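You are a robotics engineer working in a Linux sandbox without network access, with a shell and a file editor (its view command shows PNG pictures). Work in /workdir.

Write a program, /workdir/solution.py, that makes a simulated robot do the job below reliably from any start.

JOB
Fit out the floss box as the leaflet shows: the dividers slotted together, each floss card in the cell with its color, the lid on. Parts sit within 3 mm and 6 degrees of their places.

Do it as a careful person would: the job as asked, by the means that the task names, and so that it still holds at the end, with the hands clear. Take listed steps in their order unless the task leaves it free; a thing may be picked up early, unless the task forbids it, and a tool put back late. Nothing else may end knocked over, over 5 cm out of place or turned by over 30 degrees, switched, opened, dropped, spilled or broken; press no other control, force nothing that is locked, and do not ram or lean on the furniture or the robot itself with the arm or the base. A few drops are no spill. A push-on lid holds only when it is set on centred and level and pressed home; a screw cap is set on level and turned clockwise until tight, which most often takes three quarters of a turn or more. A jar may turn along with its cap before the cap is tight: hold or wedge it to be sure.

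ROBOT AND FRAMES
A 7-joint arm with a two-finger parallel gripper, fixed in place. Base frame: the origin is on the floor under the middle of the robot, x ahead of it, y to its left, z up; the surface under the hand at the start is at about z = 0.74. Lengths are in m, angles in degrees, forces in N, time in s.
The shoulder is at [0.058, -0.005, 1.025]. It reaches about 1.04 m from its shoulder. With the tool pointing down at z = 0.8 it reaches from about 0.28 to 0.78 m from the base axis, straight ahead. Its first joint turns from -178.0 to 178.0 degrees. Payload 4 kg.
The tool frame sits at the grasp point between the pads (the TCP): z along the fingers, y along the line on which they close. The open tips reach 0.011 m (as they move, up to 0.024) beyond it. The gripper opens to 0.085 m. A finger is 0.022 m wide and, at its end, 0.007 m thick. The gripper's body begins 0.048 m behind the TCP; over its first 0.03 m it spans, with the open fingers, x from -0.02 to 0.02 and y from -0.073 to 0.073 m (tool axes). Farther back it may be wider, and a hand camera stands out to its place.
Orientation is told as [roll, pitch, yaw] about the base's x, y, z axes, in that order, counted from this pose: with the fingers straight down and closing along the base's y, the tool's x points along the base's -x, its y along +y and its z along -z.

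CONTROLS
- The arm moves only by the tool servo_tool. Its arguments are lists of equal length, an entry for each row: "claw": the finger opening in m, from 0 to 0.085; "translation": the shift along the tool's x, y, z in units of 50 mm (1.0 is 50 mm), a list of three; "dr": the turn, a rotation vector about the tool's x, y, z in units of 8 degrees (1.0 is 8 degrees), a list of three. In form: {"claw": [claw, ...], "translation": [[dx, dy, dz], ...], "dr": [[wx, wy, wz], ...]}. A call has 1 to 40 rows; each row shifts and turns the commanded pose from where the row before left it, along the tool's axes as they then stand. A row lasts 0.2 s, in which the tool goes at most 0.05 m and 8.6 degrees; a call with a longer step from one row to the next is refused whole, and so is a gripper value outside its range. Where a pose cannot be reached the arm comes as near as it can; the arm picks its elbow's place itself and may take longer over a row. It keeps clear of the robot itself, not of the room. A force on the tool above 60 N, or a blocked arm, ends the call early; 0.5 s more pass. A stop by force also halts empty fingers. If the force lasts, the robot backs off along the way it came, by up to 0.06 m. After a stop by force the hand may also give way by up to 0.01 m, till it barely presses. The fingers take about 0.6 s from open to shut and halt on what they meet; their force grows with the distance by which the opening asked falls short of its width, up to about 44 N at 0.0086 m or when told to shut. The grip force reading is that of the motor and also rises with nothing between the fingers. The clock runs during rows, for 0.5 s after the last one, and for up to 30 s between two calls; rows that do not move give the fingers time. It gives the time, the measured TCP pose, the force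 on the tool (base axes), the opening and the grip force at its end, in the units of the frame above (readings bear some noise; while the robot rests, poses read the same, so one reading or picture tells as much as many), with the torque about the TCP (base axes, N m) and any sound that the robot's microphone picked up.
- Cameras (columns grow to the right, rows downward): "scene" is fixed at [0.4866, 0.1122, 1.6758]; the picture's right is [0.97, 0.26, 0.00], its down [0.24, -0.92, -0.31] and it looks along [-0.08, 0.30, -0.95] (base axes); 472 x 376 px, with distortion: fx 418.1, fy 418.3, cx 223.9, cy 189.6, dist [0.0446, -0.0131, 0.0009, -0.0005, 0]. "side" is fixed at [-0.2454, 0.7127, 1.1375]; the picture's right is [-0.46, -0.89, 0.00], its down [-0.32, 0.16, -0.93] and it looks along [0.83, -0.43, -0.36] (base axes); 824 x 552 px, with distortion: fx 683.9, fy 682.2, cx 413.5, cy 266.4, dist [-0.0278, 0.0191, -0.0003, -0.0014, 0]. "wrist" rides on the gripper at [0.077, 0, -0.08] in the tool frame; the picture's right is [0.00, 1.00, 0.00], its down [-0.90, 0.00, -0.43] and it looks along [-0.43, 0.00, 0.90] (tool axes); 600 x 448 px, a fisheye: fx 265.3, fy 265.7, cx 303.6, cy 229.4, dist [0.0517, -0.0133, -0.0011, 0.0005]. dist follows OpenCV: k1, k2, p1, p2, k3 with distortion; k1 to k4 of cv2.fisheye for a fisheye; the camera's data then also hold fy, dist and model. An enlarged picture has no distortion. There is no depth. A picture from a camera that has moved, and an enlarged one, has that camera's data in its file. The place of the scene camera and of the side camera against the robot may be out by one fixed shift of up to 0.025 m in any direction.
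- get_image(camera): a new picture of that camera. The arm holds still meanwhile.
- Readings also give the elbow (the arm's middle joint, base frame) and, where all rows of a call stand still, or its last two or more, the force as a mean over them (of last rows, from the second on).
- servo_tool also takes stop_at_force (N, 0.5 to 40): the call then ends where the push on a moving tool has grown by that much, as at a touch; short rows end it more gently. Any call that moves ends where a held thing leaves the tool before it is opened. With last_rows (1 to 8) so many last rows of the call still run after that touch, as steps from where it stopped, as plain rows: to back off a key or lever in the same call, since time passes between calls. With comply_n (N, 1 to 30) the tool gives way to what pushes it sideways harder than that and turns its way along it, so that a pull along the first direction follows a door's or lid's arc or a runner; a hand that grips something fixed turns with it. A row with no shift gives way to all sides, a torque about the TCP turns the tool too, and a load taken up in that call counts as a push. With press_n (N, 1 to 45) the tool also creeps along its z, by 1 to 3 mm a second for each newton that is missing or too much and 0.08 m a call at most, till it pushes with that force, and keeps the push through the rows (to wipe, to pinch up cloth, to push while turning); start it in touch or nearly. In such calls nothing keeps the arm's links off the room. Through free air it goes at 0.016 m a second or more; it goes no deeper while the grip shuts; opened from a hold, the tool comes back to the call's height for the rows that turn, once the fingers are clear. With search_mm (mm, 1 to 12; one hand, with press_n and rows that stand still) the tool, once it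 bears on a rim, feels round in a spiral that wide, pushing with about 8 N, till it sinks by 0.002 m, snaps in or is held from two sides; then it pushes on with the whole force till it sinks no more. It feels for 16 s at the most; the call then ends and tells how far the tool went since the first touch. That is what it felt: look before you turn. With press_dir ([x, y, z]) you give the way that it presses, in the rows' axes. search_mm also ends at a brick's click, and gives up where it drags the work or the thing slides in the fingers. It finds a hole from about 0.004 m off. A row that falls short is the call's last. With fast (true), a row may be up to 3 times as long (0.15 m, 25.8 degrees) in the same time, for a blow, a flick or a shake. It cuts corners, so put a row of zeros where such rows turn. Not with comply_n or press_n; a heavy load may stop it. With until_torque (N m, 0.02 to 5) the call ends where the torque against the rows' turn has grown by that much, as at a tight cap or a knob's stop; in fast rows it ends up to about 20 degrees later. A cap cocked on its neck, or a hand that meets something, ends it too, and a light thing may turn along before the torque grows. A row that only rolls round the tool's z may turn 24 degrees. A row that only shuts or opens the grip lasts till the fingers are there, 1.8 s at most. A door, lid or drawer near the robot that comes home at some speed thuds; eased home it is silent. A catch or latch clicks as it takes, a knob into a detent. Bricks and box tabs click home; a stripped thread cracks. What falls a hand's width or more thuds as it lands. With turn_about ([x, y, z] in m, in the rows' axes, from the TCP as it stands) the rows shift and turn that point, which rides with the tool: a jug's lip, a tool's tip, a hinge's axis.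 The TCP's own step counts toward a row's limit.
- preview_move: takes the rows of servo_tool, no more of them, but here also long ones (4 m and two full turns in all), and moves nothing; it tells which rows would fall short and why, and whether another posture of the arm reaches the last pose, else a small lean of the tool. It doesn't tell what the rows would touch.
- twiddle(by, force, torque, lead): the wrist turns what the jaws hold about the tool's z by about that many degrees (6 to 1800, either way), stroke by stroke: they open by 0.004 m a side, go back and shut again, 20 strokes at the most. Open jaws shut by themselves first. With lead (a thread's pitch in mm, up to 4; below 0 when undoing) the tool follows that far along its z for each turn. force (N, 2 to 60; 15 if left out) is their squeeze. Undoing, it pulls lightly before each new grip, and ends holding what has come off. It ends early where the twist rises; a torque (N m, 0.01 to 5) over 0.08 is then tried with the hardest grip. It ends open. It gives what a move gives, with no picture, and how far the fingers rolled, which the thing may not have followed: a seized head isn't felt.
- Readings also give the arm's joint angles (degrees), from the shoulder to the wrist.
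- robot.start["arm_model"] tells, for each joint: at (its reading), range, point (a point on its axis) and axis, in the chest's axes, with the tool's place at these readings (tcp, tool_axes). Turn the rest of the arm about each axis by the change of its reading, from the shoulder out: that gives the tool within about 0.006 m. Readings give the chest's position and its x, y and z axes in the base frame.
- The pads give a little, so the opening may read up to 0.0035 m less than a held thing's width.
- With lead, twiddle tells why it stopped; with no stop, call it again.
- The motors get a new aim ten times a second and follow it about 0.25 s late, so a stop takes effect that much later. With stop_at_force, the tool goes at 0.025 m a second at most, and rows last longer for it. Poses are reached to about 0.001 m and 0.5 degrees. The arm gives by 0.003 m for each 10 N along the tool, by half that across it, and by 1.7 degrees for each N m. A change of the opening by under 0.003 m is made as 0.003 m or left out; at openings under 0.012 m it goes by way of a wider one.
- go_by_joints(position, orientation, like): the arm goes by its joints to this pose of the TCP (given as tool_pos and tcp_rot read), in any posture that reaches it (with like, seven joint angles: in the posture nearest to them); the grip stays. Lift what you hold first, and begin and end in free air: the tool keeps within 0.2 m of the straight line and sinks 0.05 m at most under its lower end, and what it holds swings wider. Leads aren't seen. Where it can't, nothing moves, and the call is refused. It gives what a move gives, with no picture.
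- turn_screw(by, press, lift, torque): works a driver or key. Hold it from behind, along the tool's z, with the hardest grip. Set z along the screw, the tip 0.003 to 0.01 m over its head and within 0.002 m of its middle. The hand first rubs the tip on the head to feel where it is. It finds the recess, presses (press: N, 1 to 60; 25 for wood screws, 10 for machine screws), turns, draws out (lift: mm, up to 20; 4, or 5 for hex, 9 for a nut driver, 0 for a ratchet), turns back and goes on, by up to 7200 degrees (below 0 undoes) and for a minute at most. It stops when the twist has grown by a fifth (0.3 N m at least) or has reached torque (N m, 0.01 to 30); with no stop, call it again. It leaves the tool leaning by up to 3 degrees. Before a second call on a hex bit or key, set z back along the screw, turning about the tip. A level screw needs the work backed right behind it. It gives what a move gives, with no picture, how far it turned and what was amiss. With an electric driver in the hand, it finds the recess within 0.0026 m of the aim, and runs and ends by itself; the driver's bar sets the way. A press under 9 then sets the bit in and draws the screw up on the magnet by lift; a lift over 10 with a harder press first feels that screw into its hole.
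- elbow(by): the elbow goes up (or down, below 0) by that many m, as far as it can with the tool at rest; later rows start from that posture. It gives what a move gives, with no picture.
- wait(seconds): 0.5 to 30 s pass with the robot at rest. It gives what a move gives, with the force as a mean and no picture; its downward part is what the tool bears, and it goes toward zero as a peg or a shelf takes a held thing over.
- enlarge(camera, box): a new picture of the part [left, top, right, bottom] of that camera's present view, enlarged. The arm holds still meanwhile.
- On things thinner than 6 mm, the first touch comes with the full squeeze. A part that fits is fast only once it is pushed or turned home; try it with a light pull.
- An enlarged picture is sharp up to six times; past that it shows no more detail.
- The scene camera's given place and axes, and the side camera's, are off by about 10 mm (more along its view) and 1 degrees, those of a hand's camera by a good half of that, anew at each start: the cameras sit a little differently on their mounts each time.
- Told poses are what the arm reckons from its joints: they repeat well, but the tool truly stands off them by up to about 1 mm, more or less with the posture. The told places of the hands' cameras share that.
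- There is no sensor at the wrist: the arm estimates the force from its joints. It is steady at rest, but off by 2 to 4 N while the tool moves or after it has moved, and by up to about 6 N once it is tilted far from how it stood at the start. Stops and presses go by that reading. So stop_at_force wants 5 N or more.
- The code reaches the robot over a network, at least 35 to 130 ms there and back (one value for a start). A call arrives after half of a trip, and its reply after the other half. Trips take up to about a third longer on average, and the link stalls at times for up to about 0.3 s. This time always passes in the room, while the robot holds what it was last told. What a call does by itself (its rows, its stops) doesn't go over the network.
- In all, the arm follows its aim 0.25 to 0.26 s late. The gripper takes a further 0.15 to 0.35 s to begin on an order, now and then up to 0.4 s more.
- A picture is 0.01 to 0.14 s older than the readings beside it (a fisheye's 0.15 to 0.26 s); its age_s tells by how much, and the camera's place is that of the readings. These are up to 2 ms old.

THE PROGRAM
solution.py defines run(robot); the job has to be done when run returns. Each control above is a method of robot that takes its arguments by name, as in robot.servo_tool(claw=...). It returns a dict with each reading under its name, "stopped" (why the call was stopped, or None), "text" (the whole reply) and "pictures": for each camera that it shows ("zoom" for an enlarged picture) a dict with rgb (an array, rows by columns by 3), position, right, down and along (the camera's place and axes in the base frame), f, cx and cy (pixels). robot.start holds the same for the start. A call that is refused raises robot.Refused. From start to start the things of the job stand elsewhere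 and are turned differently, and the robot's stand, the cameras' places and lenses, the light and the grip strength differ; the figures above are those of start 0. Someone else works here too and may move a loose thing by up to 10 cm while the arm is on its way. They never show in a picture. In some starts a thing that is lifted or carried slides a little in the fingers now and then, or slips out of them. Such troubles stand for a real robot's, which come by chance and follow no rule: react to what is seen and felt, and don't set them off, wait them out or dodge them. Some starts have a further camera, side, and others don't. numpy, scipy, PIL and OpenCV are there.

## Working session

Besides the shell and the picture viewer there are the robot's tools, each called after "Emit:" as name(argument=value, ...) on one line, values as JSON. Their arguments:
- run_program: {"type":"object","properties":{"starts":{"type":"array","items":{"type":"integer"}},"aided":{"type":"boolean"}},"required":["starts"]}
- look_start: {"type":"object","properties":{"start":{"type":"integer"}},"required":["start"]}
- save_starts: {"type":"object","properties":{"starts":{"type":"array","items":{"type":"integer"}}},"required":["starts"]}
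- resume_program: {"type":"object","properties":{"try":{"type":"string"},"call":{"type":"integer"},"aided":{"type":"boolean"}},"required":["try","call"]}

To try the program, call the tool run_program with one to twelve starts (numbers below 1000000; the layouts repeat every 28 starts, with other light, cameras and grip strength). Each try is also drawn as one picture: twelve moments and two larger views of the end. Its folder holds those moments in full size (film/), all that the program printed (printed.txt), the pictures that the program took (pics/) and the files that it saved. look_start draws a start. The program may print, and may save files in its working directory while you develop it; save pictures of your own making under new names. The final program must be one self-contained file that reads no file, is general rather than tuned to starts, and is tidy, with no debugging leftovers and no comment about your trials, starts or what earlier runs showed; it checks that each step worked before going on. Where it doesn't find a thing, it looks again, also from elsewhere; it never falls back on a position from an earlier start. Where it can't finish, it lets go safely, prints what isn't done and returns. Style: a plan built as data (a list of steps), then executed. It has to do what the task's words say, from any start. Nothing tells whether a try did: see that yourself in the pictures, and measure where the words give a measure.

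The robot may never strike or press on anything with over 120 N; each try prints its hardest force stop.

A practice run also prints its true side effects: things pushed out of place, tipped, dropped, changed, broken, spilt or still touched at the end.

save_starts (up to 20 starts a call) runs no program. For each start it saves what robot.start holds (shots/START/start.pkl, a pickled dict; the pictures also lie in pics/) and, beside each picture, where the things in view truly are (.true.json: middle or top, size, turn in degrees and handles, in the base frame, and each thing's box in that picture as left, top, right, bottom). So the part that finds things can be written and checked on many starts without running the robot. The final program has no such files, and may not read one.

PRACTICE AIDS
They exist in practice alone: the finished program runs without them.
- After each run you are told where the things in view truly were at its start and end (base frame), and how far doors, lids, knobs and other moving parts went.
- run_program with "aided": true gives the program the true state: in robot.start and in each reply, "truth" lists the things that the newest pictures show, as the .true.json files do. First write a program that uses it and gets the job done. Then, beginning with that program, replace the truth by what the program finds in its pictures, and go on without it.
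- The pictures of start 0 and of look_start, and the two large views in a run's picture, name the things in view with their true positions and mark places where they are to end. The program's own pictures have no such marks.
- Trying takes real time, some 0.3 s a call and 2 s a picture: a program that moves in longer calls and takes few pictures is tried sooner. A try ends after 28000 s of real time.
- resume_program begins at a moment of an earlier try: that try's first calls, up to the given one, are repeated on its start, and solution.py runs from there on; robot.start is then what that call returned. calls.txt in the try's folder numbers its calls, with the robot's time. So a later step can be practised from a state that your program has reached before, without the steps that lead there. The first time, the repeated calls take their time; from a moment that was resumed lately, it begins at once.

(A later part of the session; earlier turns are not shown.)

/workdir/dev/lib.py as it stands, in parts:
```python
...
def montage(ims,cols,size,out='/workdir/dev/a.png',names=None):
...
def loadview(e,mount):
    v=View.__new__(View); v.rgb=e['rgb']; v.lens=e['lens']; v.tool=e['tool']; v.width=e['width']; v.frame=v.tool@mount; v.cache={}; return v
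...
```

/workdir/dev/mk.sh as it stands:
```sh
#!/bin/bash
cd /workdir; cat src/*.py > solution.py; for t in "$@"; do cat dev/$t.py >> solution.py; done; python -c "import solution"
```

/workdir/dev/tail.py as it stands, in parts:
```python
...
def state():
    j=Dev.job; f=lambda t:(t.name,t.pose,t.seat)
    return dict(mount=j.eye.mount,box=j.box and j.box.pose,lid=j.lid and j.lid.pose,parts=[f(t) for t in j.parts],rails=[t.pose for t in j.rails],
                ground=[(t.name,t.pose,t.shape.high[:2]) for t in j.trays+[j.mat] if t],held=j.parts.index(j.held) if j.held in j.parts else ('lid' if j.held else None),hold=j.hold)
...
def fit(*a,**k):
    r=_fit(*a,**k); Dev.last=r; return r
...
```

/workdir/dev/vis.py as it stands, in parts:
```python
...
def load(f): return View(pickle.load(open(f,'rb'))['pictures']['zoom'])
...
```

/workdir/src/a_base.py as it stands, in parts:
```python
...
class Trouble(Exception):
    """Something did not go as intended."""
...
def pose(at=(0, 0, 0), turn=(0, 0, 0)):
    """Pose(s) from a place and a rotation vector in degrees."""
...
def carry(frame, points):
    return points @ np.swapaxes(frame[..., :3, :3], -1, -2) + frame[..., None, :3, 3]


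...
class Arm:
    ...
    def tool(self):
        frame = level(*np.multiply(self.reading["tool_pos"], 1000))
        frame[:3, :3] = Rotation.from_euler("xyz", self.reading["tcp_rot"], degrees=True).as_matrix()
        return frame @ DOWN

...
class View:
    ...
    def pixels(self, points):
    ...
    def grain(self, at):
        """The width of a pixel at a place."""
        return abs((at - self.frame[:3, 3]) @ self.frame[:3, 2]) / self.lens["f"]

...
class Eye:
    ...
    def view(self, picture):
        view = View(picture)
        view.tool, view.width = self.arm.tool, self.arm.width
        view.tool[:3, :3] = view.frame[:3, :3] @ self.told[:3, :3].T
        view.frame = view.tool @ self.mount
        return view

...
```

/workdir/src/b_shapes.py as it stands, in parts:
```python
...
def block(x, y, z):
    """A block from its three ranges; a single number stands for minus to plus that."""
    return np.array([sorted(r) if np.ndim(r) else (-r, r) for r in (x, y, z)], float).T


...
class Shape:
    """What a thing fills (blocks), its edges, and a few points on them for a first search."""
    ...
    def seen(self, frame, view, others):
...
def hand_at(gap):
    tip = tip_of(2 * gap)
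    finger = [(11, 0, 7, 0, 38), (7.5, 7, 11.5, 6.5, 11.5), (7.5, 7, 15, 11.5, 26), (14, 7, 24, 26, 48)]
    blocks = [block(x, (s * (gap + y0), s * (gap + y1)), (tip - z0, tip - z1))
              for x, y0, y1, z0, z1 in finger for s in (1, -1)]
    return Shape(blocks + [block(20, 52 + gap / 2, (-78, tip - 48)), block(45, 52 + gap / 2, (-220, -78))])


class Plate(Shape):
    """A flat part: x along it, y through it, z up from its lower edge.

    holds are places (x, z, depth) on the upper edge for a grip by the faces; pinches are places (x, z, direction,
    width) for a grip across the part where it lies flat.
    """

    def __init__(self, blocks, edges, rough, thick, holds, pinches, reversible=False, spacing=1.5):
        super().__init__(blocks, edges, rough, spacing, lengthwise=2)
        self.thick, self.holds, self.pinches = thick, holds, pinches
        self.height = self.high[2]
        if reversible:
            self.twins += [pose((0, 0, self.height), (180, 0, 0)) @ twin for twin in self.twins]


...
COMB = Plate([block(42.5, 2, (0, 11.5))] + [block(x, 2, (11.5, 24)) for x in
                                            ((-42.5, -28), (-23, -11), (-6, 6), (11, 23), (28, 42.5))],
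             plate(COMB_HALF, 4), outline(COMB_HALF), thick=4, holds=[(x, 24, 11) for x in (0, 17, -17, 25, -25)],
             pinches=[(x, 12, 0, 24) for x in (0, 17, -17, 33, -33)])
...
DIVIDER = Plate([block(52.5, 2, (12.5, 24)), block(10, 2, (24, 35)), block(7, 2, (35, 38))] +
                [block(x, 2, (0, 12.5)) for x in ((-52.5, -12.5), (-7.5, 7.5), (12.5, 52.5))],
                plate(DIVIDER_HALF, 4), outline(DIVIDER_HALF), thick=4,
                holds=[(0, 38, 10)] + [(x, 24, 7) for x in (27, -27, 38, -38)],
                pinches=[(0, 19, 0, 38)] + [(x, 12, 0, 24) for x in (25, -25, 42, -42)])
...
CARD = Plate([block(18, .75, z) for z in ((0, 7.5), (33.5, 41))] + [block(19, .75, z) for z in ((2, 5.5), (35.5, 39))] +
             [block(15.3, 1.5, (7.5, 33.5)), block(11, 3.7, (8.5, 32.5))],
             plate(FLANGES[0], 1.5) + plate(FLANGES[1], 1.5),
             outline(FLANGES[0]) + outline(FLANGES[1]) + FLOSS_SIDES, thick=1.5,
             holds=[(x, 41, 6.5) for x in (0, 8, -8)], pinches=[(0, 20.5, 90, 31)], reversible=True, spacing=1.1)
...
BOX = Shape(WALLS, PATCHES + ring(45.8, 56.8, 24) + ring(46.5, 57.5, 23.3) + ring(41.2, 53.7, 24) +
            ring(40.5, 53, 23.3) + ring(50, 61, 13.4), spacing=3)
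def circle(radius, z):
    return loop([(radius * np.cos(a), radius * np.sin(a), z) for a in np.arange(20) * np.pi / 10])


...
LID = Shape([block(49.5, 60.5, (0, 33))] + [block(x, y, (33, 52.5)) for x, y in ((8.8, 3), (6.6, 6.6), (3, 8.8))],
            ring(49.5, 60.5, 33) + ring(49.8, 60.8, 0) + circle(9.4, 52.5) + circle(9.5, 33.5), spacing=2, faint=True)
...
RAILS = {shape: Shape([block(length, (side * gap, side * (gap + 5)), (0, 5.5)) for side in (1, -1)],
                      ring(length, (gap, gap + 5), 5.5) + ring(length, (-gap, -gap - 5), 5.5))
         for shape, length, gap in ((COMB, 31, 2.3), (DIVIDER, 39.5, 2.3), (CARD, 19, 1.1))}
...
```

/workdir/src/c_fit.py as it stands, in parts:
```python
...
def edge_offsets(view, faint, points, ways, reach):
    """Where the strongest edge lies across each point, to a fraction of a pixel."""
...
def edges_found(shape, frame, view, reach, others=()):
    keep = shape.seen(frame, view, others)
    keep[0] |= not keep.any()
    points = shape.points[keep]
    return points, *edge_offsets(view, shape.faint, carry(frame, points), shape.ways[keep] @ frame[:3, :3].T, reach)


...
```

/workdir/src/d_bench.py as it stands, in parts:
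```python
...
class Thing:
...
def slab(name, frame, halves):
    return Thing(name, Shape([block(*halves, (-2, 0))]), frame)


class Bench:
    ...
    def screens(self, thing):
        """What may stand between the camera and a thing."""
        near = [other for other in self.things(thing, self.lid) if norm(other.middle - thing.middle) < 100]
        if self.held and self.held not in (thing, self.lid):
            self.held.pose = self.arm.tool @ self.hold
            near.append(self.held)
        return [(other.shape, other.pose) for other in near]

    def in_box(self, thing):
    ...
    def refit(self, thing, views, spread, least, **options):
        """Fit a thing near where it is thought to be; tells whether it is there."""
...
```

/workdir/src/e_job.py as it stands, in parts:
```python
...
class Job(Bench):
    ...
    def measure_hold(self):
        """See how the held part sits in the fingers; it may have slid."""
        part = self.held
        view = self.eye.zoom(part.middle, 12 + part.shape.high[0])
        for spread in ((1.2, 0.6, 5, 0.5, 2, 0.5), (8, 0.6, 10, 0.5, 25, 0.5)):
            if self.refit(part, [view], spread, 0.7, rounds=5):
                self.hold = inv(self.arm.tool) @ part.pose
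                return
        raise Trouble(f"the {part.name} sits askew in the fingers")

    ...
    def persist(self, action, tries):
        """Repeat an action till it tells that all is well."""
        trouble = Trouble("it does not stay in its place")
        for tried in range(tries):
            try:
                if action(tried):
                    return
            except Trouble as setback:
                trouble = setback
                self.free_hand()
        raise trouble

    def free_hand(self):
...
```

```bash
cd /workdir && grep -v "^    move" runs/013_start7/log.txt | cut -c1-170 | head -60; tail -32 runs/013_start7/log.txt | grep "move" | head -14| cut -c1-170; ls runs/013_start7 | head -50 | tr '\n' ' '
```

```text
===== find the box and the parts call 0 cpu 0
  view 1 call 2
  view 2 call 4
  view 3 call 6
  view 4 call 8
  view 5 call 10
 box [434.7 378.6 748.7] y-44.7 t0.0 ERR[-0.3  0.6  0.2] ty-45.0 tt0 mount [  3.3  -1.2 -13.6] [ 0.1 -0.3 -0.5]
  view 6 call 12
  view 7 call 14
  view 8 call 16
  view 9 call 18
  view 10 call 20
 part comb strip [584.2 109.2 750.1] y-134.8 t0.0 ERR[0.2 0.2 0.1] ty45.0 tt0
 part comb strip [614.1  79.5 749.8] y-134.8 t0.0 ERR[ 1.1 -0.5 -0.2] ty45.0 tt0
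 part tab divider [553.  140.1 749.8] y-134.6 t0.0 ERR[ 0.   0.1 -0.2] ty-45.0 tt0
 part tab divider [523.2 169.6 749.7] y-134.7 t0.0 ERR[ 0.2 -0.4 -0.3] ty-45.0 tt0
 part tab divider [493.4 199.2 749.6] y-134.7 t0.0 ERR[ 0.4 -0.8 -0.4] ty-45.0 tt0
 part tab divider [463.6 228.6 749.6] y-134.4 t0.0 ERR[-0.4 -0.4 -0.4] ty-45.0 tt0
 part red card [301.8 570.9 749.9] y-135.0 t0.0 ERR[-0.2 -0.1  0.4] ty-45.0 tt0
 part orange card [203.  535.4 750.7] y-135.4 t0.0 ERR[ 1.  -0.6  1.2] ty-45.0 tt0
 part yellow card [366.7 506.2 749.6] y-134.5 t0.0 ERR[-0.3  0.2  0.1] ty-45.0 tt0
 part green card [236.5 635.8 749.8] y-135.3 t0.0 ERR[-0.5 -0.2  0.3] ty-45.0 tt0
 part teal card [267.5 471.  750.1] y-135.1 t0.0 ERR[0.5 0.  0.6] ty-45.0 tt0
 part blue card [169.7 568.4 750. ] y-135.1 t0.0 ERR none near
 part purple card [269.5 603.1 750.2] y-135.7 t0.0 ERR[0.5 0.1 0.7] ty-45.0 tt0
 part pink card [299.6 438.9 749.7] y-134.7 t0.0 ERR[ 0.6 -0.1  0.2] ty-45.0 tt0
 part grey card [334.4 538.3 750.1] y-135.0 t0.0 ERR[0.4 0.3 0.6] ty-45.0 tt0
 part black card [234.7 503.6 749.9] y-135.2 t0.0 ERR[ 0.7 -0.4  0.4] ty-45.0 tt0
  view 11 call 22
  view 12 call 24
 lid [706.  250.1 750.5] y45.6 t0.4 0.6562187075614929
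===== comb strip 1 call 24 cpu 10
TROUBLE it does not stay in its place
  view 13 call 26
  refit comb strip v[13] q0.93 True [584.2 109.4 750.1] y-134.7 t0.2 d[-0.1 -0.1  0. ][-0.2 -0.   0.1] ERR[0.2 0.4 0.1] ty45.0 tt0
 sits comb strip False [310.9  90. ]
 take comb strip insert cost 0 claw 16 scoop False
  view 14 call 31
  refit box v[14] q0.82 True [435.2 378.5 748.7] y-44.7 t0.0 d[0.4 0.2 0. ][-0. -0. -0.] ERR[0.2 0.5 0.2] ty-45.0 tt0
  view 15 call 32
  refit comb strip v[15] q0.68 False [440.7 385.5 778.4] y-45.2 t0.2 d[ 0.1 -0.4  0.5][-0.1 -0.1 -0.4] ERR[-0.  -0.2 -1.2] ty135.0 tt0
  refit comb strip v[15] q0.64 False [440.9 385.8 778.5] y-44.7 t0.2 d[ 0.  -0.   0.7][-0.1 -0.1  0.1] ERR[-0.  -0.2 -1.2] ty135.0 tt0
TROUBLE the comb strip sits askew in the fingers
  view 16 call 37
  refit box v[16] q0.79 True [435.3 378.6 748.7] y-44.7 t0.0 d[-0.   0.2 -0. ][ 0.  0. -0.] ERR[0.3 0.6 0.2] ty-45.0 tt0
  refit comb strip v[16] q0.36 False [440.5 387.8 777.8] y-44.7 t0.5 d[-1.7  0.9 -0. ][-0.6  0.   0.1] ERR[-4.9  1.9 16.8] ty123.0 tt19
TROUBLE the comb strip is not to be seen
  view 17 call 41
  refit box v[17] q0.77 True [435.1 378.6 748.7] y-44.7 t0.0 d[-0.1 -0.1 -0. ][ 0.  0. -0.] ERR[0.1 0.6 0.2] ty-45.0 tt0
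  refit comb strip v[17] q0.29 False [440.5 387.6 777.8] y-44.6 t0.7 d[-1.5  0.9 -0. ][-0.9  0.   0.2] ERR[-5.   1.9 16.8] ty123.0 tt19
TROUBLE the comb strip is not to be seen
  view 18 call 45
  refit box v[18] q0.77 True [435.  378.6 748.7] y-44.7 t0.0 d[-0.1 -0.1 -0. ][ 0.  0. -0.] ERR[0.  0.6 0.2] ty-45.0 tt0
  refit comb strip v[18] q0.31 False [440.7 387.3 777.8] y-44.5 t1.3 d[-1.1  0.9  0. ][-1.5  0.   0.3] ERR[-5.1  1.9 16.8] ty123.0 tt19
TROUBLE the comb strip is not to be seen
END cpu 12
    move c33 t73.2 [441.  385.7 814.7] [-0.2 -0.1 -0.  89.4] e w8.2 F[-0.7, -0.1, -0.2]  
    move c34 t74.7 [441.7 385.7 829.2] [-0.1 -0.1 -0.  89.5] e[-0.1  0.   0.2] w8.2 F[1.2, -0.8, -1.4]  
    move c35 t75.7 [441.4 385.4 833.7] [-0.2 -0.1 -0.  89.5] e[-0.4 -0.3 -0.3] w8.2 F[1.5, -0.9, -0.6]  
    move c36 t76.9 [440.7 386.2 848.5] [-0.2 -0.1 -0.  89.4] e[-0.3  0.4 -0.2] w16.0 F[1.6, -2.0, -0.9]  
    move c38 t78.5 [440.6 386.1 848.4] [-0.2 -0.1 -0.  89.4] e w19.9 F[1.7, -2.0, -0.8]  
    move c39 t79.9 [440.9 386.4 862.8] [-0.1 -0.1 -0.  89.4] e[-0.1  0.6  0.1] w19.9 F[-0.7, -1.0, -0.4]  
    move c40 t81.2 [440.3 386.4 848.4] [-0.2 -0.1 -0.  89.3] e[-0.8  0.4 -0.3] w19.9 F[0.5, -0.4, -1.1]  
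    move c42 t82.8 [440.4 386.5 848.6] [-0.2 -0.1 -0.  89.3] e w24.2 F[0.4, -0.4, -1.1]  
    move c43 t84.3 [440.2 386.4 862.9] [-0.1 -0.1 -0.  89.3] e[-0.9  0.4  0.2] w24.2 F[0.5, -1.4, 0.0]  
    move c44 t85.5 [440.9 385.7 848.6] [-0.2 -0.1 -0.  89.4] e[-0.  -0.2 -0.1] w24.2 F[1.5, -1.5, 0.2]  
    move c46 t86.9 [441.  385.7 848.8] [-0.2 -0.1 -0.  89.4] e w28.1 F[1.6, -1.5, 0.2]  
    move c47 t88.3 [440.5 386.4 863.1] [-0.1 -0.1 -0.  89.3] e[-0.4  0.5  0.4] w28.1 F[0.6, -0.9, -0.5]  
    move c48 t89.7 [441.1 386.2 922.5] [-0.1 -0.1 -0.  89.4] e[ 0.2  0.3 -0.2] w28.1 F[-0.2, -1.0, -0.7]  
calls.txt film film.png log.txt pics printed.txt s0.pkl s24.pkl solution.py v1.pkl v10.pkl v11.pkl v12.pkl v13.pkl v14.pkl v15.pkl v16.pkl v17.pkl v18.pkl v2.pkl v3.pkl v4.pkl v5.pkl v6.pkl v7.pkl v8.pkl v9.pkl 
```

```bash
cd /workdir && cat >> dev/lib.py <<'EOF'
SH=lambda n: COMB if 'comb' in n else DIVIDER if 'div' in n else CARD
def restore(j,st):
    j.box=Thing('box',BOX,st['box']) if st['box'] is not None else None
    j.lid=Thing('lid',LID,st['lid']) if st['lid'] is not None else None
    j.parts=[Thing(n,SH(n),T) for n,T,_ in st['parts']]
    for p,(n,T,seat) in zip(j.parts,st['parts']): p.seat=seat
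    j.rails=[Thing('rails',RAILS[p.shape],T) for p,T in zip(j.parts,st['rails'])]
    g=[slab(n,T,h) for n,T,h in st['ground']]; j.trays=[t for t in g if t.name=='tray']; j.mat=([t for t in g if t.name=='mat']+[None])[0]
    j.held=None if st['held'] is None else j.lid if st['held']=='lid' else j.parts[st['held']]; j.hold=st['hold']
    return j
class FakeRobot:
    def __init__(s,start=0): s.start=pickle.load(open(f'/workdir/shots/{start}/start.pkl','rb'))
def V(run,n):
    d=glob.glob(f'/workdir/runs/{run}*')[0]; e=pickle.load(open(f'{d}/v{n}.pkl','rb')); e['rgb']=cv2.imdecode(e['png'],1)
    v=loadview(e,e['state']['mount']); v.state=e['state']; v.truth=e['truth']; v.n=n; return v
def J(v):
    j=restore(Job(FakeRobot()),v.state); j.eye.mount=v.state['mount']
    j.arm.__class__=type('A',(Arm,),dict(tool=v.tool,width=v.width)); j.arm.aim=v.tool
    if j.held: j.held.pose=v.tool@j.hold
    return j
def marks(v,sh,T,others=(),k=1,im=None):
    im=cv2.resize(v.rgb,None,fx=k,fy=k,interpolation=cv2.INTER_CUBIC) if im is None else im
    pts,uv,ac,w=edges_found(sh,T,v,1.5,others); p=v.pixels(carry(T,pts)); ok=np.minimum(1,1.5*w)*(abs(((p-uv)*ac).sum(1))<1.3)
    for u,o in zip((p+.5)*k-.5,ok): cv2.circle(im,(int(u[0]*16),int(u[1]*16)),16,(0,255,0) if o>.6 else (255,255,0) if o>0 else (255,0,0),-1,cv2.LINE_AA,4)
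    return im
EOF
cat > dev/t14.py <<'EOF'
exec(open('/workdir/dev/lib.py').read())
v=V('013',15); j=J(v); T,q=fit(COMB,j.held.pose,[v],(1.2,.6,5,.5,2,.5),rounds=5); print(q)
w=V('013',14); 
montage([marks(v,COMB,T,k=1.5),marks(w,BOX,j.box.pose,j.screens(j.box),k=1.5)],2,900)
EOF
python dev/t14.py
```

```text
0.6780597567558289
```

View /workdir/dev/a.png

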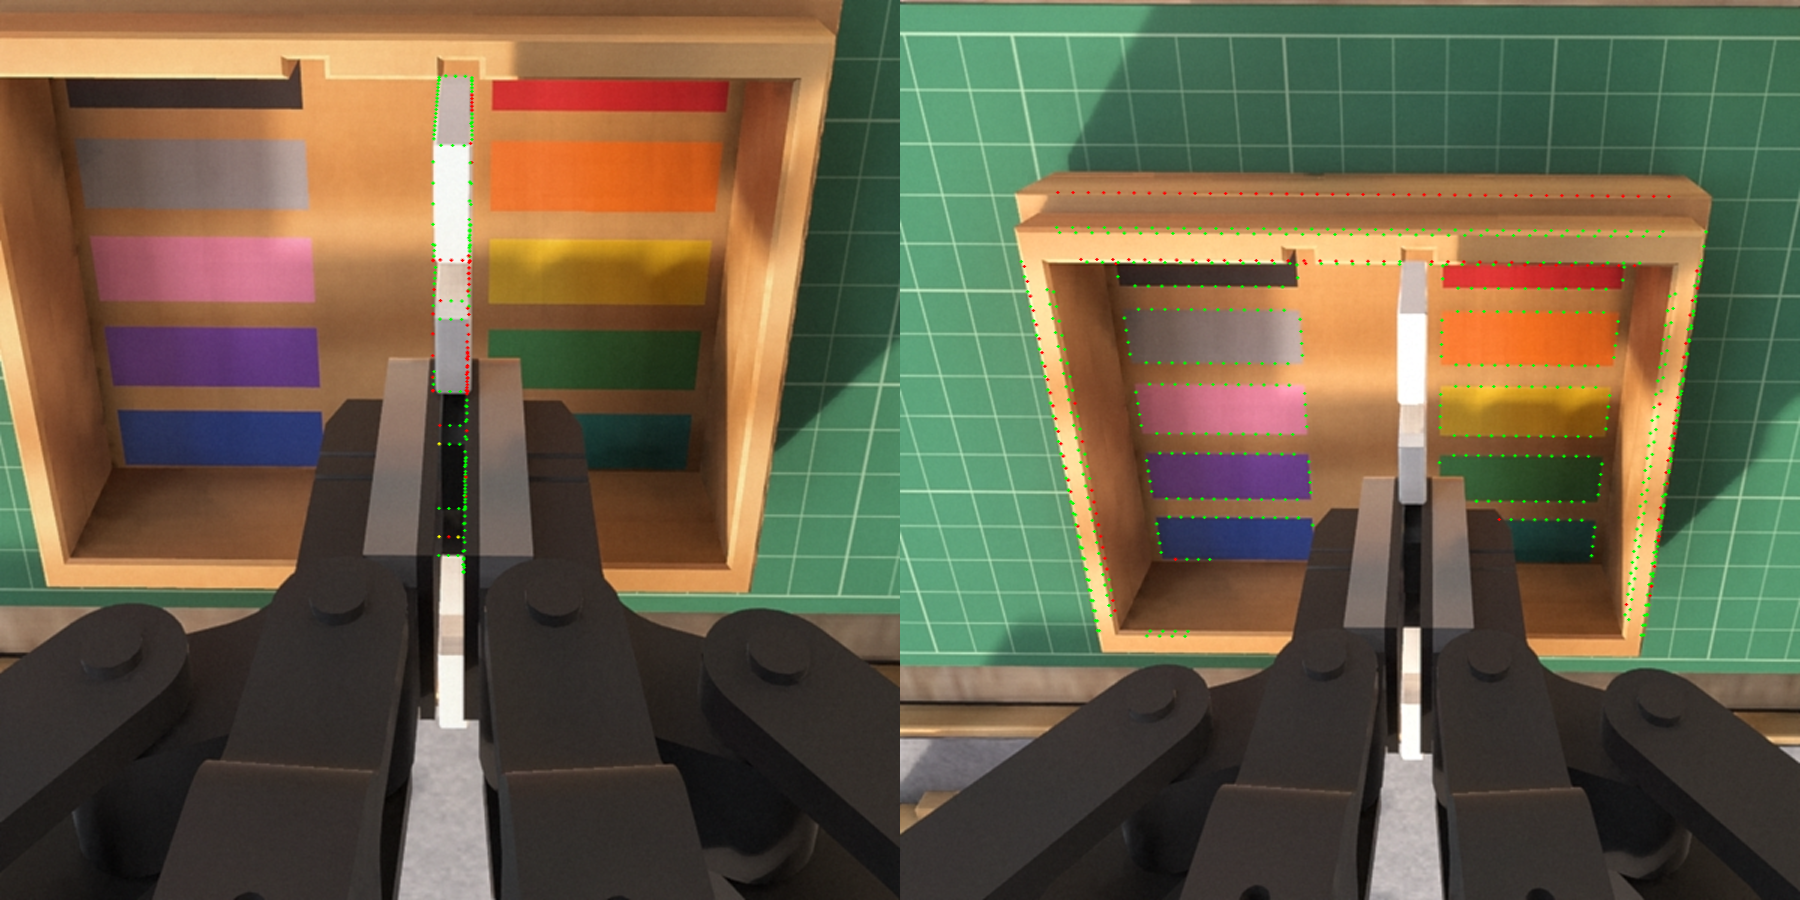

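```bash
cd /workdir && python - <<'EOF'
p='src/b_shapes.py'; s=open(p).read()
s=s.replace('''    finger = [(11, 0, 7, 0, 38), (7.5, 7, 11.5, 6.5, 11.5), (7.5, 7, 15, 11.5, 26), (14, 7, 24, 26, 48)]
''','''    finger = [(11, 0, 7, 0, 38), (7.5, 7, 11.5, 6.5, 11.5), (7.5, 7, 15, 11.5, 26), (14, 4, 24, 26, 40),
              (19, 3, 36, 40, 52), (19, 3, 52 - gap / 2, 52, tip + 48)]
''').replace("block(20, 52 + gap / 2, (-78, tip - 48))","block(20, 52 + gap / 2, (-78, -48))")
s=s.replace('''class Plate(Shape):''','''PADS = Shape([block(12, 12, (-14, 24))])


class Plate(Shape):''')
open(p,'w').write(s)
p='src/c_fit.py'; s=open(p).read()
s=s.replace('''    keep = shape.seen(frame, view, others)
    keep[0] |= not keep.any()
    points = shape.points[keep]
    return points, *edge_offsets(view, shape.faint, carry(frame, points), shape.ways[keep] @ frame[:3, :3].T, reach)
''','''    """The shape's visible points, the edges found near them, and a scale that makes small pixels count for less."""
    keep = shape.seen(frame, view, others)
    keep[0] |= not keep.any()
    points, ways = shape.points[keep], shape.ways[keep] @ frame[:3, :3].T
    scale = max(1.0, 0.28 / view.grain(frame[:3, 3]))
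    uv, across, weight = edge_offsets(view, shape.faint, carry(frame, points), ways, reach * scale)
    return points, uv, across / scale, weight
''').replace('''"""The shape's visible points, the edges found near them, and a scale that makes small pixels count for less."""''','''"""The shape's visible points and the edges found near them; very fine pixels count for less."""''')
open(p,'w').write(s)
p='src/d_bench.py'; s=open(p).read()
s=s.replace('''        return [(other.shape, other.pose) for other in near]
''','''        return [(other.shape, other.pose) for other in near] + [(PADS, self.arm.tool)] * (thing is self.held)
''')
open(p,'w').write(s)
p='src/e_job.py'; s=open(p).read()
s=s.replace('''        trouble = Trouble("it does not stay in its place")
''','''        trouble = "it does not stay in its place"
''').replace('''        raise trouble
''','''        raise Trouble(trouble)
''').replace("if self.refit(part, [view], spread, 0.7, rounds=5)","if self.refit(part, [view], spread, 0.6, rounds=5)")
open(p,'w').write(s)
EOF
cat > dev/t14.py <<'EOF'
exec(open('/workdir/dev/lib.py').read())
v=V('013',15); j=J(v); T,q=fit(COMB,j.held.pose,[v],(1.2,.6,5,.5,2,.5),j.screens(j.held),rounds=5); print(q,T[:3,3]-j.held.pose[:3,3])
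EOF
python dev/t14.py; dev/mk.sh tail
```

```text
0.9789319634437561 [-0.01  0.03  0.91]
```

Emit:
run_program(starts=[7], aided=true)

```text
start 7: the program ran to its end; ended at 262 s after 163 calls; force stops 0; side effects: none; picture: runs/014_start7/film.png
truly, at the start (base frame, m): floss box middle [0.435, 0.378, 0.758], turned -45.0 degrees; comb strip middle [0.584, 0.109, 0.762], turned 45.0 degrees; comb strip middle [0.613, 0.08, 0.762], turned 45.0 degrees; tab divider middle [0.464, 0.229, 0.769], turned -45.0 degrees; tab divider middle [0.493, 0.2, 0.769], turned -45.0 degrees; tab divider middle [0.523, 0.17, 0.769], turned -45.0 degrees; tab divider middle [0.553, 0.14, 0.769], turned -45.0 degrees; floss card middle [0.302, 0.571, 0.77], turned -45.0 degrees; floss card middle [0.202, 0.536, 0.77], turned -45.0 degrees; floss card middle [0.367, 0.506, 0.77], turned -45.0 degrees; floss card middle [0.237, 0.636, 0.77], turned -45.0 degrees; floss card middle [0.267, 0.471, 0.77], turned -45.0 degrees; floss card middle [0.234, 0.504, 0.77], turned -45.0 degrees; floss card middle [0.334, 0.538, 0.77], turned -45.0 degrees; floss card middle [0.299, 0.439, 0.77], turned -45.0 degrees; floss card middle [0.269, 0.603, 0.77], turned -45.0 degrees
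truly, at the end (base frame, m): floss box middle [0.433, 0.381, 0.758], turned -45.0 degrees; comb strip middle [0.44, 0.387, 0.76], turned 135.0 degrees; comb strip middle [0.426, 0.373, 0.76], turned 135.0 degrees; tab divider middle [0.415, 0.398, 0.767], turned -45.0 degrees; tab divider middle [0.427, 0.386, 0.767], turned -45.0 degrees; tab divider middle [0.439, 0.374, 0.768], turned -45.0 degrees; tab divider middle [0.451, 0.362, 0.768], turned -44.0 degrees; floss card middle [0.43, 0.429, 0.769], turned -45.0 degrees; floss card middle [0.442, 0.417, 0.769], turned -44.0 degrees; floss card middle [0.367, 0.506, 0.77], turned -45.0 degrees; floss card middle [0.237, 0.636, 0.77], turned -45.0 degrees; floss card middle [0.267, 0.471, 0.77], turned -45.0 degrees; floss card middle [0.234, 0.504, 0.77], turned -45.0 degrees; floss card middle [0.334, 0.538, 0.77], turned -45.0 degrees; floss card middle [0.299, 0.439, 0.77], turned -45.0 degrees; floss card middle [0.269, 0.603, 0.77], turned -45.0 degrees
Stopped at 'orange card': there is no room to take the orange card. Not done: orange card, yellow card, green card, teal card, blue card, purple card, pink card, grey card, black card, lid
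```

```bash
cd /workdir && sed -n '/===== comb strip 1/,$p' runs/014_start7/log.txt | grep -v "^    move\|  view" | cut -c1-150 | sed 's/refit //' | head -70; sed -n '/===== orange/,$p' runs/014_start7/log.txt | grep "move" | head -16| cut -c1-150
```

```text
===== comb strip 1 call 24 cpu 11
  comb strip v[13] q0.95 True [584.2 109.4 750. ] y-134.6 t0.1 d[-0.2  0.   0. ][-0.1 -0.   0.2] ERR[ 0.3  0.4 -0. ] ty45.0 tt0
 sits comb strip False [310.9  89.9]
 take comb strip insert cost 0 claw 16 scoop False
  box v[14] q0.81 True [435.1 378.5 748.5] y-44.7 t0.0 d[ 0.4  0.2 -0. ][ 0. -0. -0.] ERR[0.1 0.5 0. ] ty-45.0 tt0
  comb strip v[15] q0.96 True [441.4 385.3 777.9] y-44.8 t0.1 d[-0.2 -0.   0.3][-0.  -0.2  0.1] ERR[ 0.3  0.3 -0.1] ty135.0 tt0
  box v[16] q0.84 True [434.6 378.2 748.5] y-44.3 t0.0 d[-0.2 -0.5 -0. ][0.  0.  0.3] ERR[0.6 0.2 0. ] ty-45.0 tt0
  comb strip v[16] q0.93 True [441.5 384.9 748.5] y-44.3 t0.0 d[ 0.3 -0.5 -0. ][-0.  0. -0.] ERR[-0.5  0.9  0.5] ty135.0 tt0
 sits comb strip True [0.5 0. ]
===== comb strip 2 call 40 cpu 12
  comb strip v[17] q0.94 True [613.9  79.6 749.8] y-134.5 t0.2 d[-0.1 -0.1  0. ][-0.2 -0.   0.2] ERR[ 1.  -0.4 -0.2] ty45.0 tt0
 sits comb strip False [346.   89.8]
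 take comb strip insert cost 0 claw 16 scoop False
  box v[18] q0.81 True [434.4 378.1 748.5] y-44.3 t0.0 d[-0.1 -0.2  0. ][ 0. -0. -0.] ERR[0.4 0.1 0. ] ty-45.0 tt0
  comb strip v[19] q0.94 True [426.6 370.9 778.5] y-44.2 t0.2 d[-0.3 -0.   0.2][-0.  -0.2  0.1] ERR[-0.5 -0.1 -0.5] ty136.0 tt0
  box v[20] q0.84 True [435.3 379.3 748.5] y-43.9 t0.0 d[-0.1  1.4 -0. ][-0.   0.   0.4] ERR[0.3 0.3 0. ] ty-44.0 tt0
  comb strip v[20] q0.96 True [427.7 372.3 748.5] y-43.9 t0.4 d[-0.6 -0.2 -0. ][ 0.4 -0.  -0.1] ERR[-0.3  0.3  0.5] ty136.0 tt0
 sits comb strip True [0.7 0.4]
===== tab divider 1 call 56 cpu 14
  tab divider v[21] q0.98 True [463.4 229.9 749.6] y-134.6 t0.1 d[-0.9 -1.1  0. ][-0.1 -0.  -0.2] ERR[ 0.4 -0.2 -0.4] ty-45.0 tt0
 sits tab divider False [173.5   0.8]
 take tab divider insert cost 0 claw 16 scoop False
  box v[22] q0.76 True [435.6 378.9 748.5] y-43.8 t0.0 d[ 0.5 -0.1  0. ][-0.  0.  0.] ERR[ 0.6 -0.1  0. ] ty-44.0 tt0
  tab divider v[23] q0.98 True [416.2 396.9 778.6] y-133.5 t0.2 d[-0.4  0.3  0.3][ 0.1 -0.2  0.2] ERR[ 0.3 -0.1 -0.4] ty-44.0 tt0
  box v[24] q0.75 True [435.4 378.9 748.5] y-43.6 t0.0 d[-0.2 -0.1  0. ][0.  0.  0.2] ERR[ 0.4 -0.1  0. ] ty-44.0 tt0
  tab divider v[24] q0.99 True [417.1 396.3 748.5] y-133.4 t0.0 d[0.  0.2 0. ][ 0.  -0.   0.3] ERR[0.  0.4 0.5] ty-44.0 tt0
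 sits tab divider True [0.2 0.3]
===== tab divider 2 call 72 cpu 15
  tab divider v[25] q0.98 True [493.  199.9 749.6] y-134.6 t0.2 d[-0.4 -0.7  0. ][-0.2 -0.  -0. ] ERR[ 0.  -0.1 -0.4] ty-45.0 tt0
 sits tab divider False [195.6   1. ]
 take tab divider insert cost 0 claw 16 scoop False
  box v[26] q0.67 True [435.2 379.  748.5] y-43.7 t0.0 d[-0.1 -0.1  0. ][ 0.  0. -0.] ERR[ 0.2 -0.   0. ] ty-44.0 tt0
  tab divider v[27] q0.98 True [429.2 385.2 792.7] y-133.4 t0.1 d[-0.6  0.2 -0.2][ 0.  -0.1  0.2] ERR[ 0.3  0.2 -0.3] ty-44.0 tt0
  box v[28] q0.68 True [435.2 379.  748.5] y-43.7 t0.0 d[-0.1  0.   0. ][ 0. -0. -0.] ERR[0.2 0.  0. ] ty-44.0 tt0
  tab divider v[28] q1.00 True [428.7 385.3 748.5] y-133.5 t0.1 d[-0.1 -0.5 -0. ][-0.1 -0.   0.2] ERR[-0.2  0.3  0.5] ty-44.0 tt0
 sits tab divider True [0.5 0.2]
===== tab divider 3 call 88 cpu 17
  tab divider v[29] q0.98 True [522.7 170.1 749.7] y-134.6 t0.3 d[-0.  -0.7  0. ][-0.3 -0.  -0. ] ERR[-0.3  0.  -0.3] ty-45.0 tt0
 sits tab divider False [218.8   1. ]
 take tab divider insert cost 0 claw 16 scoop False
  box v[30] q0.68 True [435.2 378.8 748.5] y-43.6 t0.0 d[ 0.2 -0.2 -0. ][ 0.  -0.   0.1] ERR[ 0.2 -0.2  0. ] ty-44.0 tt0
  tab divider v[31] q0.98 True [441.2 373.6 792.2] y-133.6 t0.3 d[-0.4  0.1 -0.2][-0.  -0.3  0.2] ERR[ 0.3  0.6 -0.8] ty-44.0 tt0
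  box v[32] q0.71 True [435.  379.  748.5] y-43.8 t0.0 d[-0.3  0.1 -0. ][ 0.  -0.  -0.1] ERR[0. 0. 0.] ty-44.0 tt0
  tab divider v[32] q0.99 True [440.9 373.2 748.5] y-133.7 t0.0 d[ 0.2 -0.3 -0. ][-0.  -0.   0.1] ERR[-0.1  0.2  0.5] ty-44.0 tt0
 sits tab divider True [0.3 0.1]
===== tab divider 4 call 104 cpu 19
  tab divider v[33] q0.93 True [552.4 140.6 749.8] y-134.6 t0.2 d[ 0.  -0.8  0. ][-0.2 -0.  -0. ] ERR[ 0.4 -0.4 -0.2] ty-45.0 tt0
 sits tab divider False [242.    0.8]
 take tab divider insert cost 0 claw 16 scoop False
  box v[34] q0.65 True [434.9 378.7 748.5] y-43.7 t0.0 d[ 0.1 -0.4 -0. ][ 0.  -0.   0.1] ERR[-0.1 -0.3  0. ] ty-44.0 tt0
  tab divider v[35] q0.97 True [453.1 361.6 792.5] y-133.4 t0.1 d[-0.1  0.1  0.6][ 0.  -0.1  0.2] ERR[ 0.1  0.6 -0.5] ty-44.0 tt0
  box v[36] q0.84 True [432.8 380.5 748.5] y-44.3 t0.0 d[-2.7 -0.1 -0. ][-0.  -0.  -0.6] ERR[-0.2  0.5  0. ] ty-45.0 tt0
  tab divider v[36] q0.94 True [451.4 362.6 748.5] y-134.0 t0.6 d[-0.2  0.3 -0. ][-0.6  0.   0.3] ERR[ 0.6  0.4 -0.5] ty-44.0 tt2
 sits tab divider True [0.6 0.7]
===== red card call 120 cpu 22
  red card v[37] q0.94 True [301.8 570.7 749.8] y-134.9 t0.1 d[-0.2  0.3  0. ][-0.1  0.  -0.1] ERR[-0.1 -0.3  0.3] ty-45.0 tt0
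 sits red card False [192.9   0.6]
 take red card insert cost 0 claw 16 scoop False
  box v[38] q0.68 True [433.  380.3 748.5] y-44.4 t0.0 d[ 0.2 -0.  -0. ][ 0.   0.  -0.1] ERR[-0.   0.3  0. ] ty-45.0 tt0
  red card v[39] q0.95 True [431.2 427.3 791.7] y-134.3 t0.0 d[-0.   0.  -0.2][-0.  -0.1 -0. ] ERR[ 0.2  0.3 -0.8] ty-44.0 tt0
  box v[40] q0.76 True [433.  380.5 748.5] y-44.3 t0.0 d[-0.1  0.1 -0. ][0.  0.  0.1] ERR[-0.   0.5  0. ] ty-45.0 tt0
  red card v[40] q0.95 True [431.3 428.  748.5] y-134.1 t0.9 d[-0.3 -0.4  0. ][-0.9 -0.   0.2] ERR[-0.5 -0.2  0. ] ty-44.0 tt0
 sits red card True [0.4 0.9]
===== orange card call 136 cpu 23
  orange card v[41] q0.93 True [202.2 536.7 750.5] y-134.9 t0.1 d[-0.6 -1.4 -0. ][-0.1 -0.   0.9] ERR[0.3 0.6 1. ] ty-45.0 tt0
 sits orange card False [269.9   0.6]
 take orange card insert cost 0 claw 16 scoop False
  box v[42] q0.64 True [432.9 380.1 748.5] y-44.5 t0.0 d[ 0.2 -0.3 -0. ][ 0.  -0.  -0.1] ERR[-0.1  0.1  0. ] ty-45.0 tt0
  orange card v[43] q0.94 True [443.2 414.8 795. ] y-134.3 t0.3 d[ 0.2 -0.   0.7][-0.  -0.3 -0. ] ERR[ 0.3 -0.1 -0.5] ty-44.0 tt0
  box v[44] q0.67 True [433.1 380.5 748.5] y-44.3 t0.0 d[-0.1  0.4 -0. ][ 0.  -0.   0.1] ERR[ 0.1 -0.5  0. ] ty-45.0 tt0
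    move c137 t226.2 [202.8 534.8 841.4] [ -0.   -0.1  -0.  -30.7] e[ 0.  -0.5 -1.4] w16.4 F[1.3, -0.8, -1.8]  
    move c139 t227.8 [201.7 536.4 830. ] [  0.1  -0.1   0.  -30.4] e[-0.7 -0.2 -0.8] w16.4 F[0.4, -0.6, 0.3]  
    move c140 t229.6 [202.2 536.7 807.7] [  0.1  -0.1   0.  -30.2] e[-0.1  0.1 -1.1] w16.4 F[1.3, -0.2, 0.1]  
    move c141 t231.0 [202.2 536.7 807.7] [  0.1  -0.1   0.  -30.2] e w1.6 F[1.3, -0.1, 0.2]  
    move c142 t234.8 [443.4 414.9 852.6] [ 0.1  0.1  0.  -2. ] e[-0.1 -0.7 -1.2] w1.6 F[0.8, -1.2, -0.8]  
    move c145 t236.5 [443.4 415.2 851.3] [ 0.1  0.1  0.  -2. ] e[-0.   0.  -1.9] w1.6 F[1.2, -1.2, -0.5]  
    move c146 t239.7 [444.  415.  807.6] [-0.   0.1  0.  -1.9] e[ 0.6 -0.2 -1.1] w1.6 F[0.8, -0.9, 0.1]  
    move c147 t241.4 [443.7 415.3 806. ] [ 0.1  0.1  0.  -2. ] e[0.3 0.1 0.5] w1.6 F[-0.2, -2.2, 3.9]  
    move c148 t242.8 [443.6 415.2 804.6] [ 0.1 -0.4  0.  -2. ] e w5.9 F[0.1, -1.0, 0.0]  
    move c149 t244.2 [443.5 415.1 818.6] [ 0.1 -0.4  0.  -2. ] e[ 0.1 -0.1 -0.9] w5.9 F[1.0, -1.5, 0.6]  
    move c150 t245.3 [443.9 415.2 820.4] [ 0.1 -0.4  0.  -1.9] e[ 0.5  0.  -1.1] w5.9 F[0.8, -1.1, -0.4]  
    move c151 t246.5 [443.4 415.3 839.9] [-0.   0.1  0.  -2. ] e[-0.1  0.  -0.9] w16.0 F[1.9, -2.0, -1.8]  
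    move c153 t248.8 [443.4 415.3 839.7] [-0.   0.1  0.  -2. ] e w19.9 F[2.0, -2.0, -1.8]  
    move c154 t250.2 [444.2 415.2 853.6] [-0.   0.1  0.  -1.9] e[ 0.7 -0.1 -1.2] w19.9 F[0.9, -0.6, -0.2]  
    move c155 t251.8 [447.5 418.3 841.4] [-8.4  8.2  0.  -1.5] e[ 0.3  0.3 -1.4] w19.9 F[1.9, -0.4, 0.5]  
    move c157 t254.3 [447.6 418.3 841.7] [-8.4  8.2  0.  -1.5] e w24.2 F[2.0, -0.4, 0.5]  
```

```bash
cd /workdir && sed -n '/===== tab divider 4/,/===== orange/p' runs/014_start7/log.txt | grep "move\|==" | cut -c1-170 | sed -n '6,12p;18,25p'; sed -n '/===== orange/,$p' runs/014_start7/log.txt | grep -v "^    move\|  view" | cut -c1-150 | sed -n '8,14p'; cat > dev/t14.py <<'EOF'
exec(open('/workdir/dev/lib.py').read())
v=V('014',44); j=J(v); w=V('014',36); k=J(w)
montage([marks(v,CARD,j.parts[7].pose,j.screens(j.parts[7])),marks(w,BOX,k.box.pose,k.screens(k.box))],2,700)
EOF
python dev/t14.py
```

```text
    move c110 t186.9 [452.9 361.5 843.8] [0.1 0.  0.  3.3] e[-0.6  0.1 -0.6] w3.9 F[1.1, -0.9, -0.3]  
    move c113 t188.5 [453.  361.4 844. ] [0.1 0.  0.  3.3] e[-0.1  0.4  0.2] w3.9 F[1.1, -0.9, -0.3]  
    move c114 t191.6 [453.1 360.6 801.4] [0.1 0.  0.  3.4] e[ 0.  -0.4 -0.9] w3.9 F[1.1, -0.8, 0.7]  
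    move c115 t193.2 [453.1 361.  799.8] [0.1 0.  0.  3.4] e[ 0.  -0.   0.7] w3.9 F[2.1, 0.0, 2.7]  
    move c116 t194.5 [453.2 360.9 798.5] [0.1 0.  0.  3.4] e w8.2 F[1.5, -0.5, -1.4]  
    move c117 t195.9 [453.3 360.7 812.6] [0.1 0.  0.  3.4] e[ 0.2 -0.3 -0.5] w8.2 F[0.2, -1.1, -1.0]  
    move c118 t198.3 [452.9 361.6 818.1] [0.1 0.  0.  3.3] e[-0.2  0.6 -0.4] w8.2 F[1.4, -0.9, -0.5]  
    move c125 t208.4 [301.8 570.4 807.8] [  0.1   0.3   0.  -22.1] e w1.6 F[0.5, -0.9, 1.4]  
    move c126 t211.8 [431.1 427.2 850.2] [ 0.1 -0.1  0.  -3.7] e[-0.1 -0.3 -0.6] w1.6 F[0.6, -1.6, 0.5]  
    move c129 t213.6 [431.1 427.2 850.1] [ 0.1 -0.1  0.  -3.7] e[-0.3 -0.1 -0.9] w1.6 F[0.5, -1.5, 0.5]  
    move c130 t216.6 [431.2 427.4 808.7] [ 0.1 -0.1  0.  -3.7] e[-0.2  0.1 -0.8] w1.6 F[1.8, -0.5, 1.0]  
    move c131 t218.2 [431.8 427.4 806.4] [ 0.1 -0.1  0.  -3.7] e[0.4 0.1 0.1] w1.6 F[1.3, -1.2, 2.6]  
    move c132 t219.5 [431.6 427.  805.4] [-0.   0.   0.  -3.7] e w6.2 F[0.4, -1.1, -0.3]  
    move c133 t220.9 [431.5 427.5 819.4] [ 0.1 -0.1  0.  -3.7] e[ 0.2  0.2 -0.9] w6.2 F[0.5, -0.5, -1.0]  
    move c134 t222.0 [431.5 427.3 820.4] [-0.   0.   0.  -3.7] e[ 0.2  0.  -1.1] w6.2 F[0.4, -1.1, -0.7]  
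  refit orange card v[44] q0.72 True [444.4 415.  748.7] y-134.0 t6.7 d[-0.1  0.9  0.1][ 6.7 -0.   0.4] ERR[ 0.6 -0.3  0. ] ty-44.0 tt6
 sits orange card False [1.5 6.7]
TROUBLE there is no room to take the orange card
  refit box v[45] q0.68 True [433.  380.8 748.5] y-44.4 t0.0 d[-0.3  0.1 -0. ][ 0.  -0.  -0.1] ERR[ 0.  -0.2  0. ] ty-45.0 tt0
  refit orange card v[45] q0.74 True [444.6 415.  748.7] y-134.1 t7.3 d[0.  0.5 0. ][ 0.6 -0.  -0.1] ERR[ 0.8 -0.2  0.1] ty-44.0 tt6
 sits orange card False [1.2 7.3]
TROUBLE there is no room to take the orange card
```

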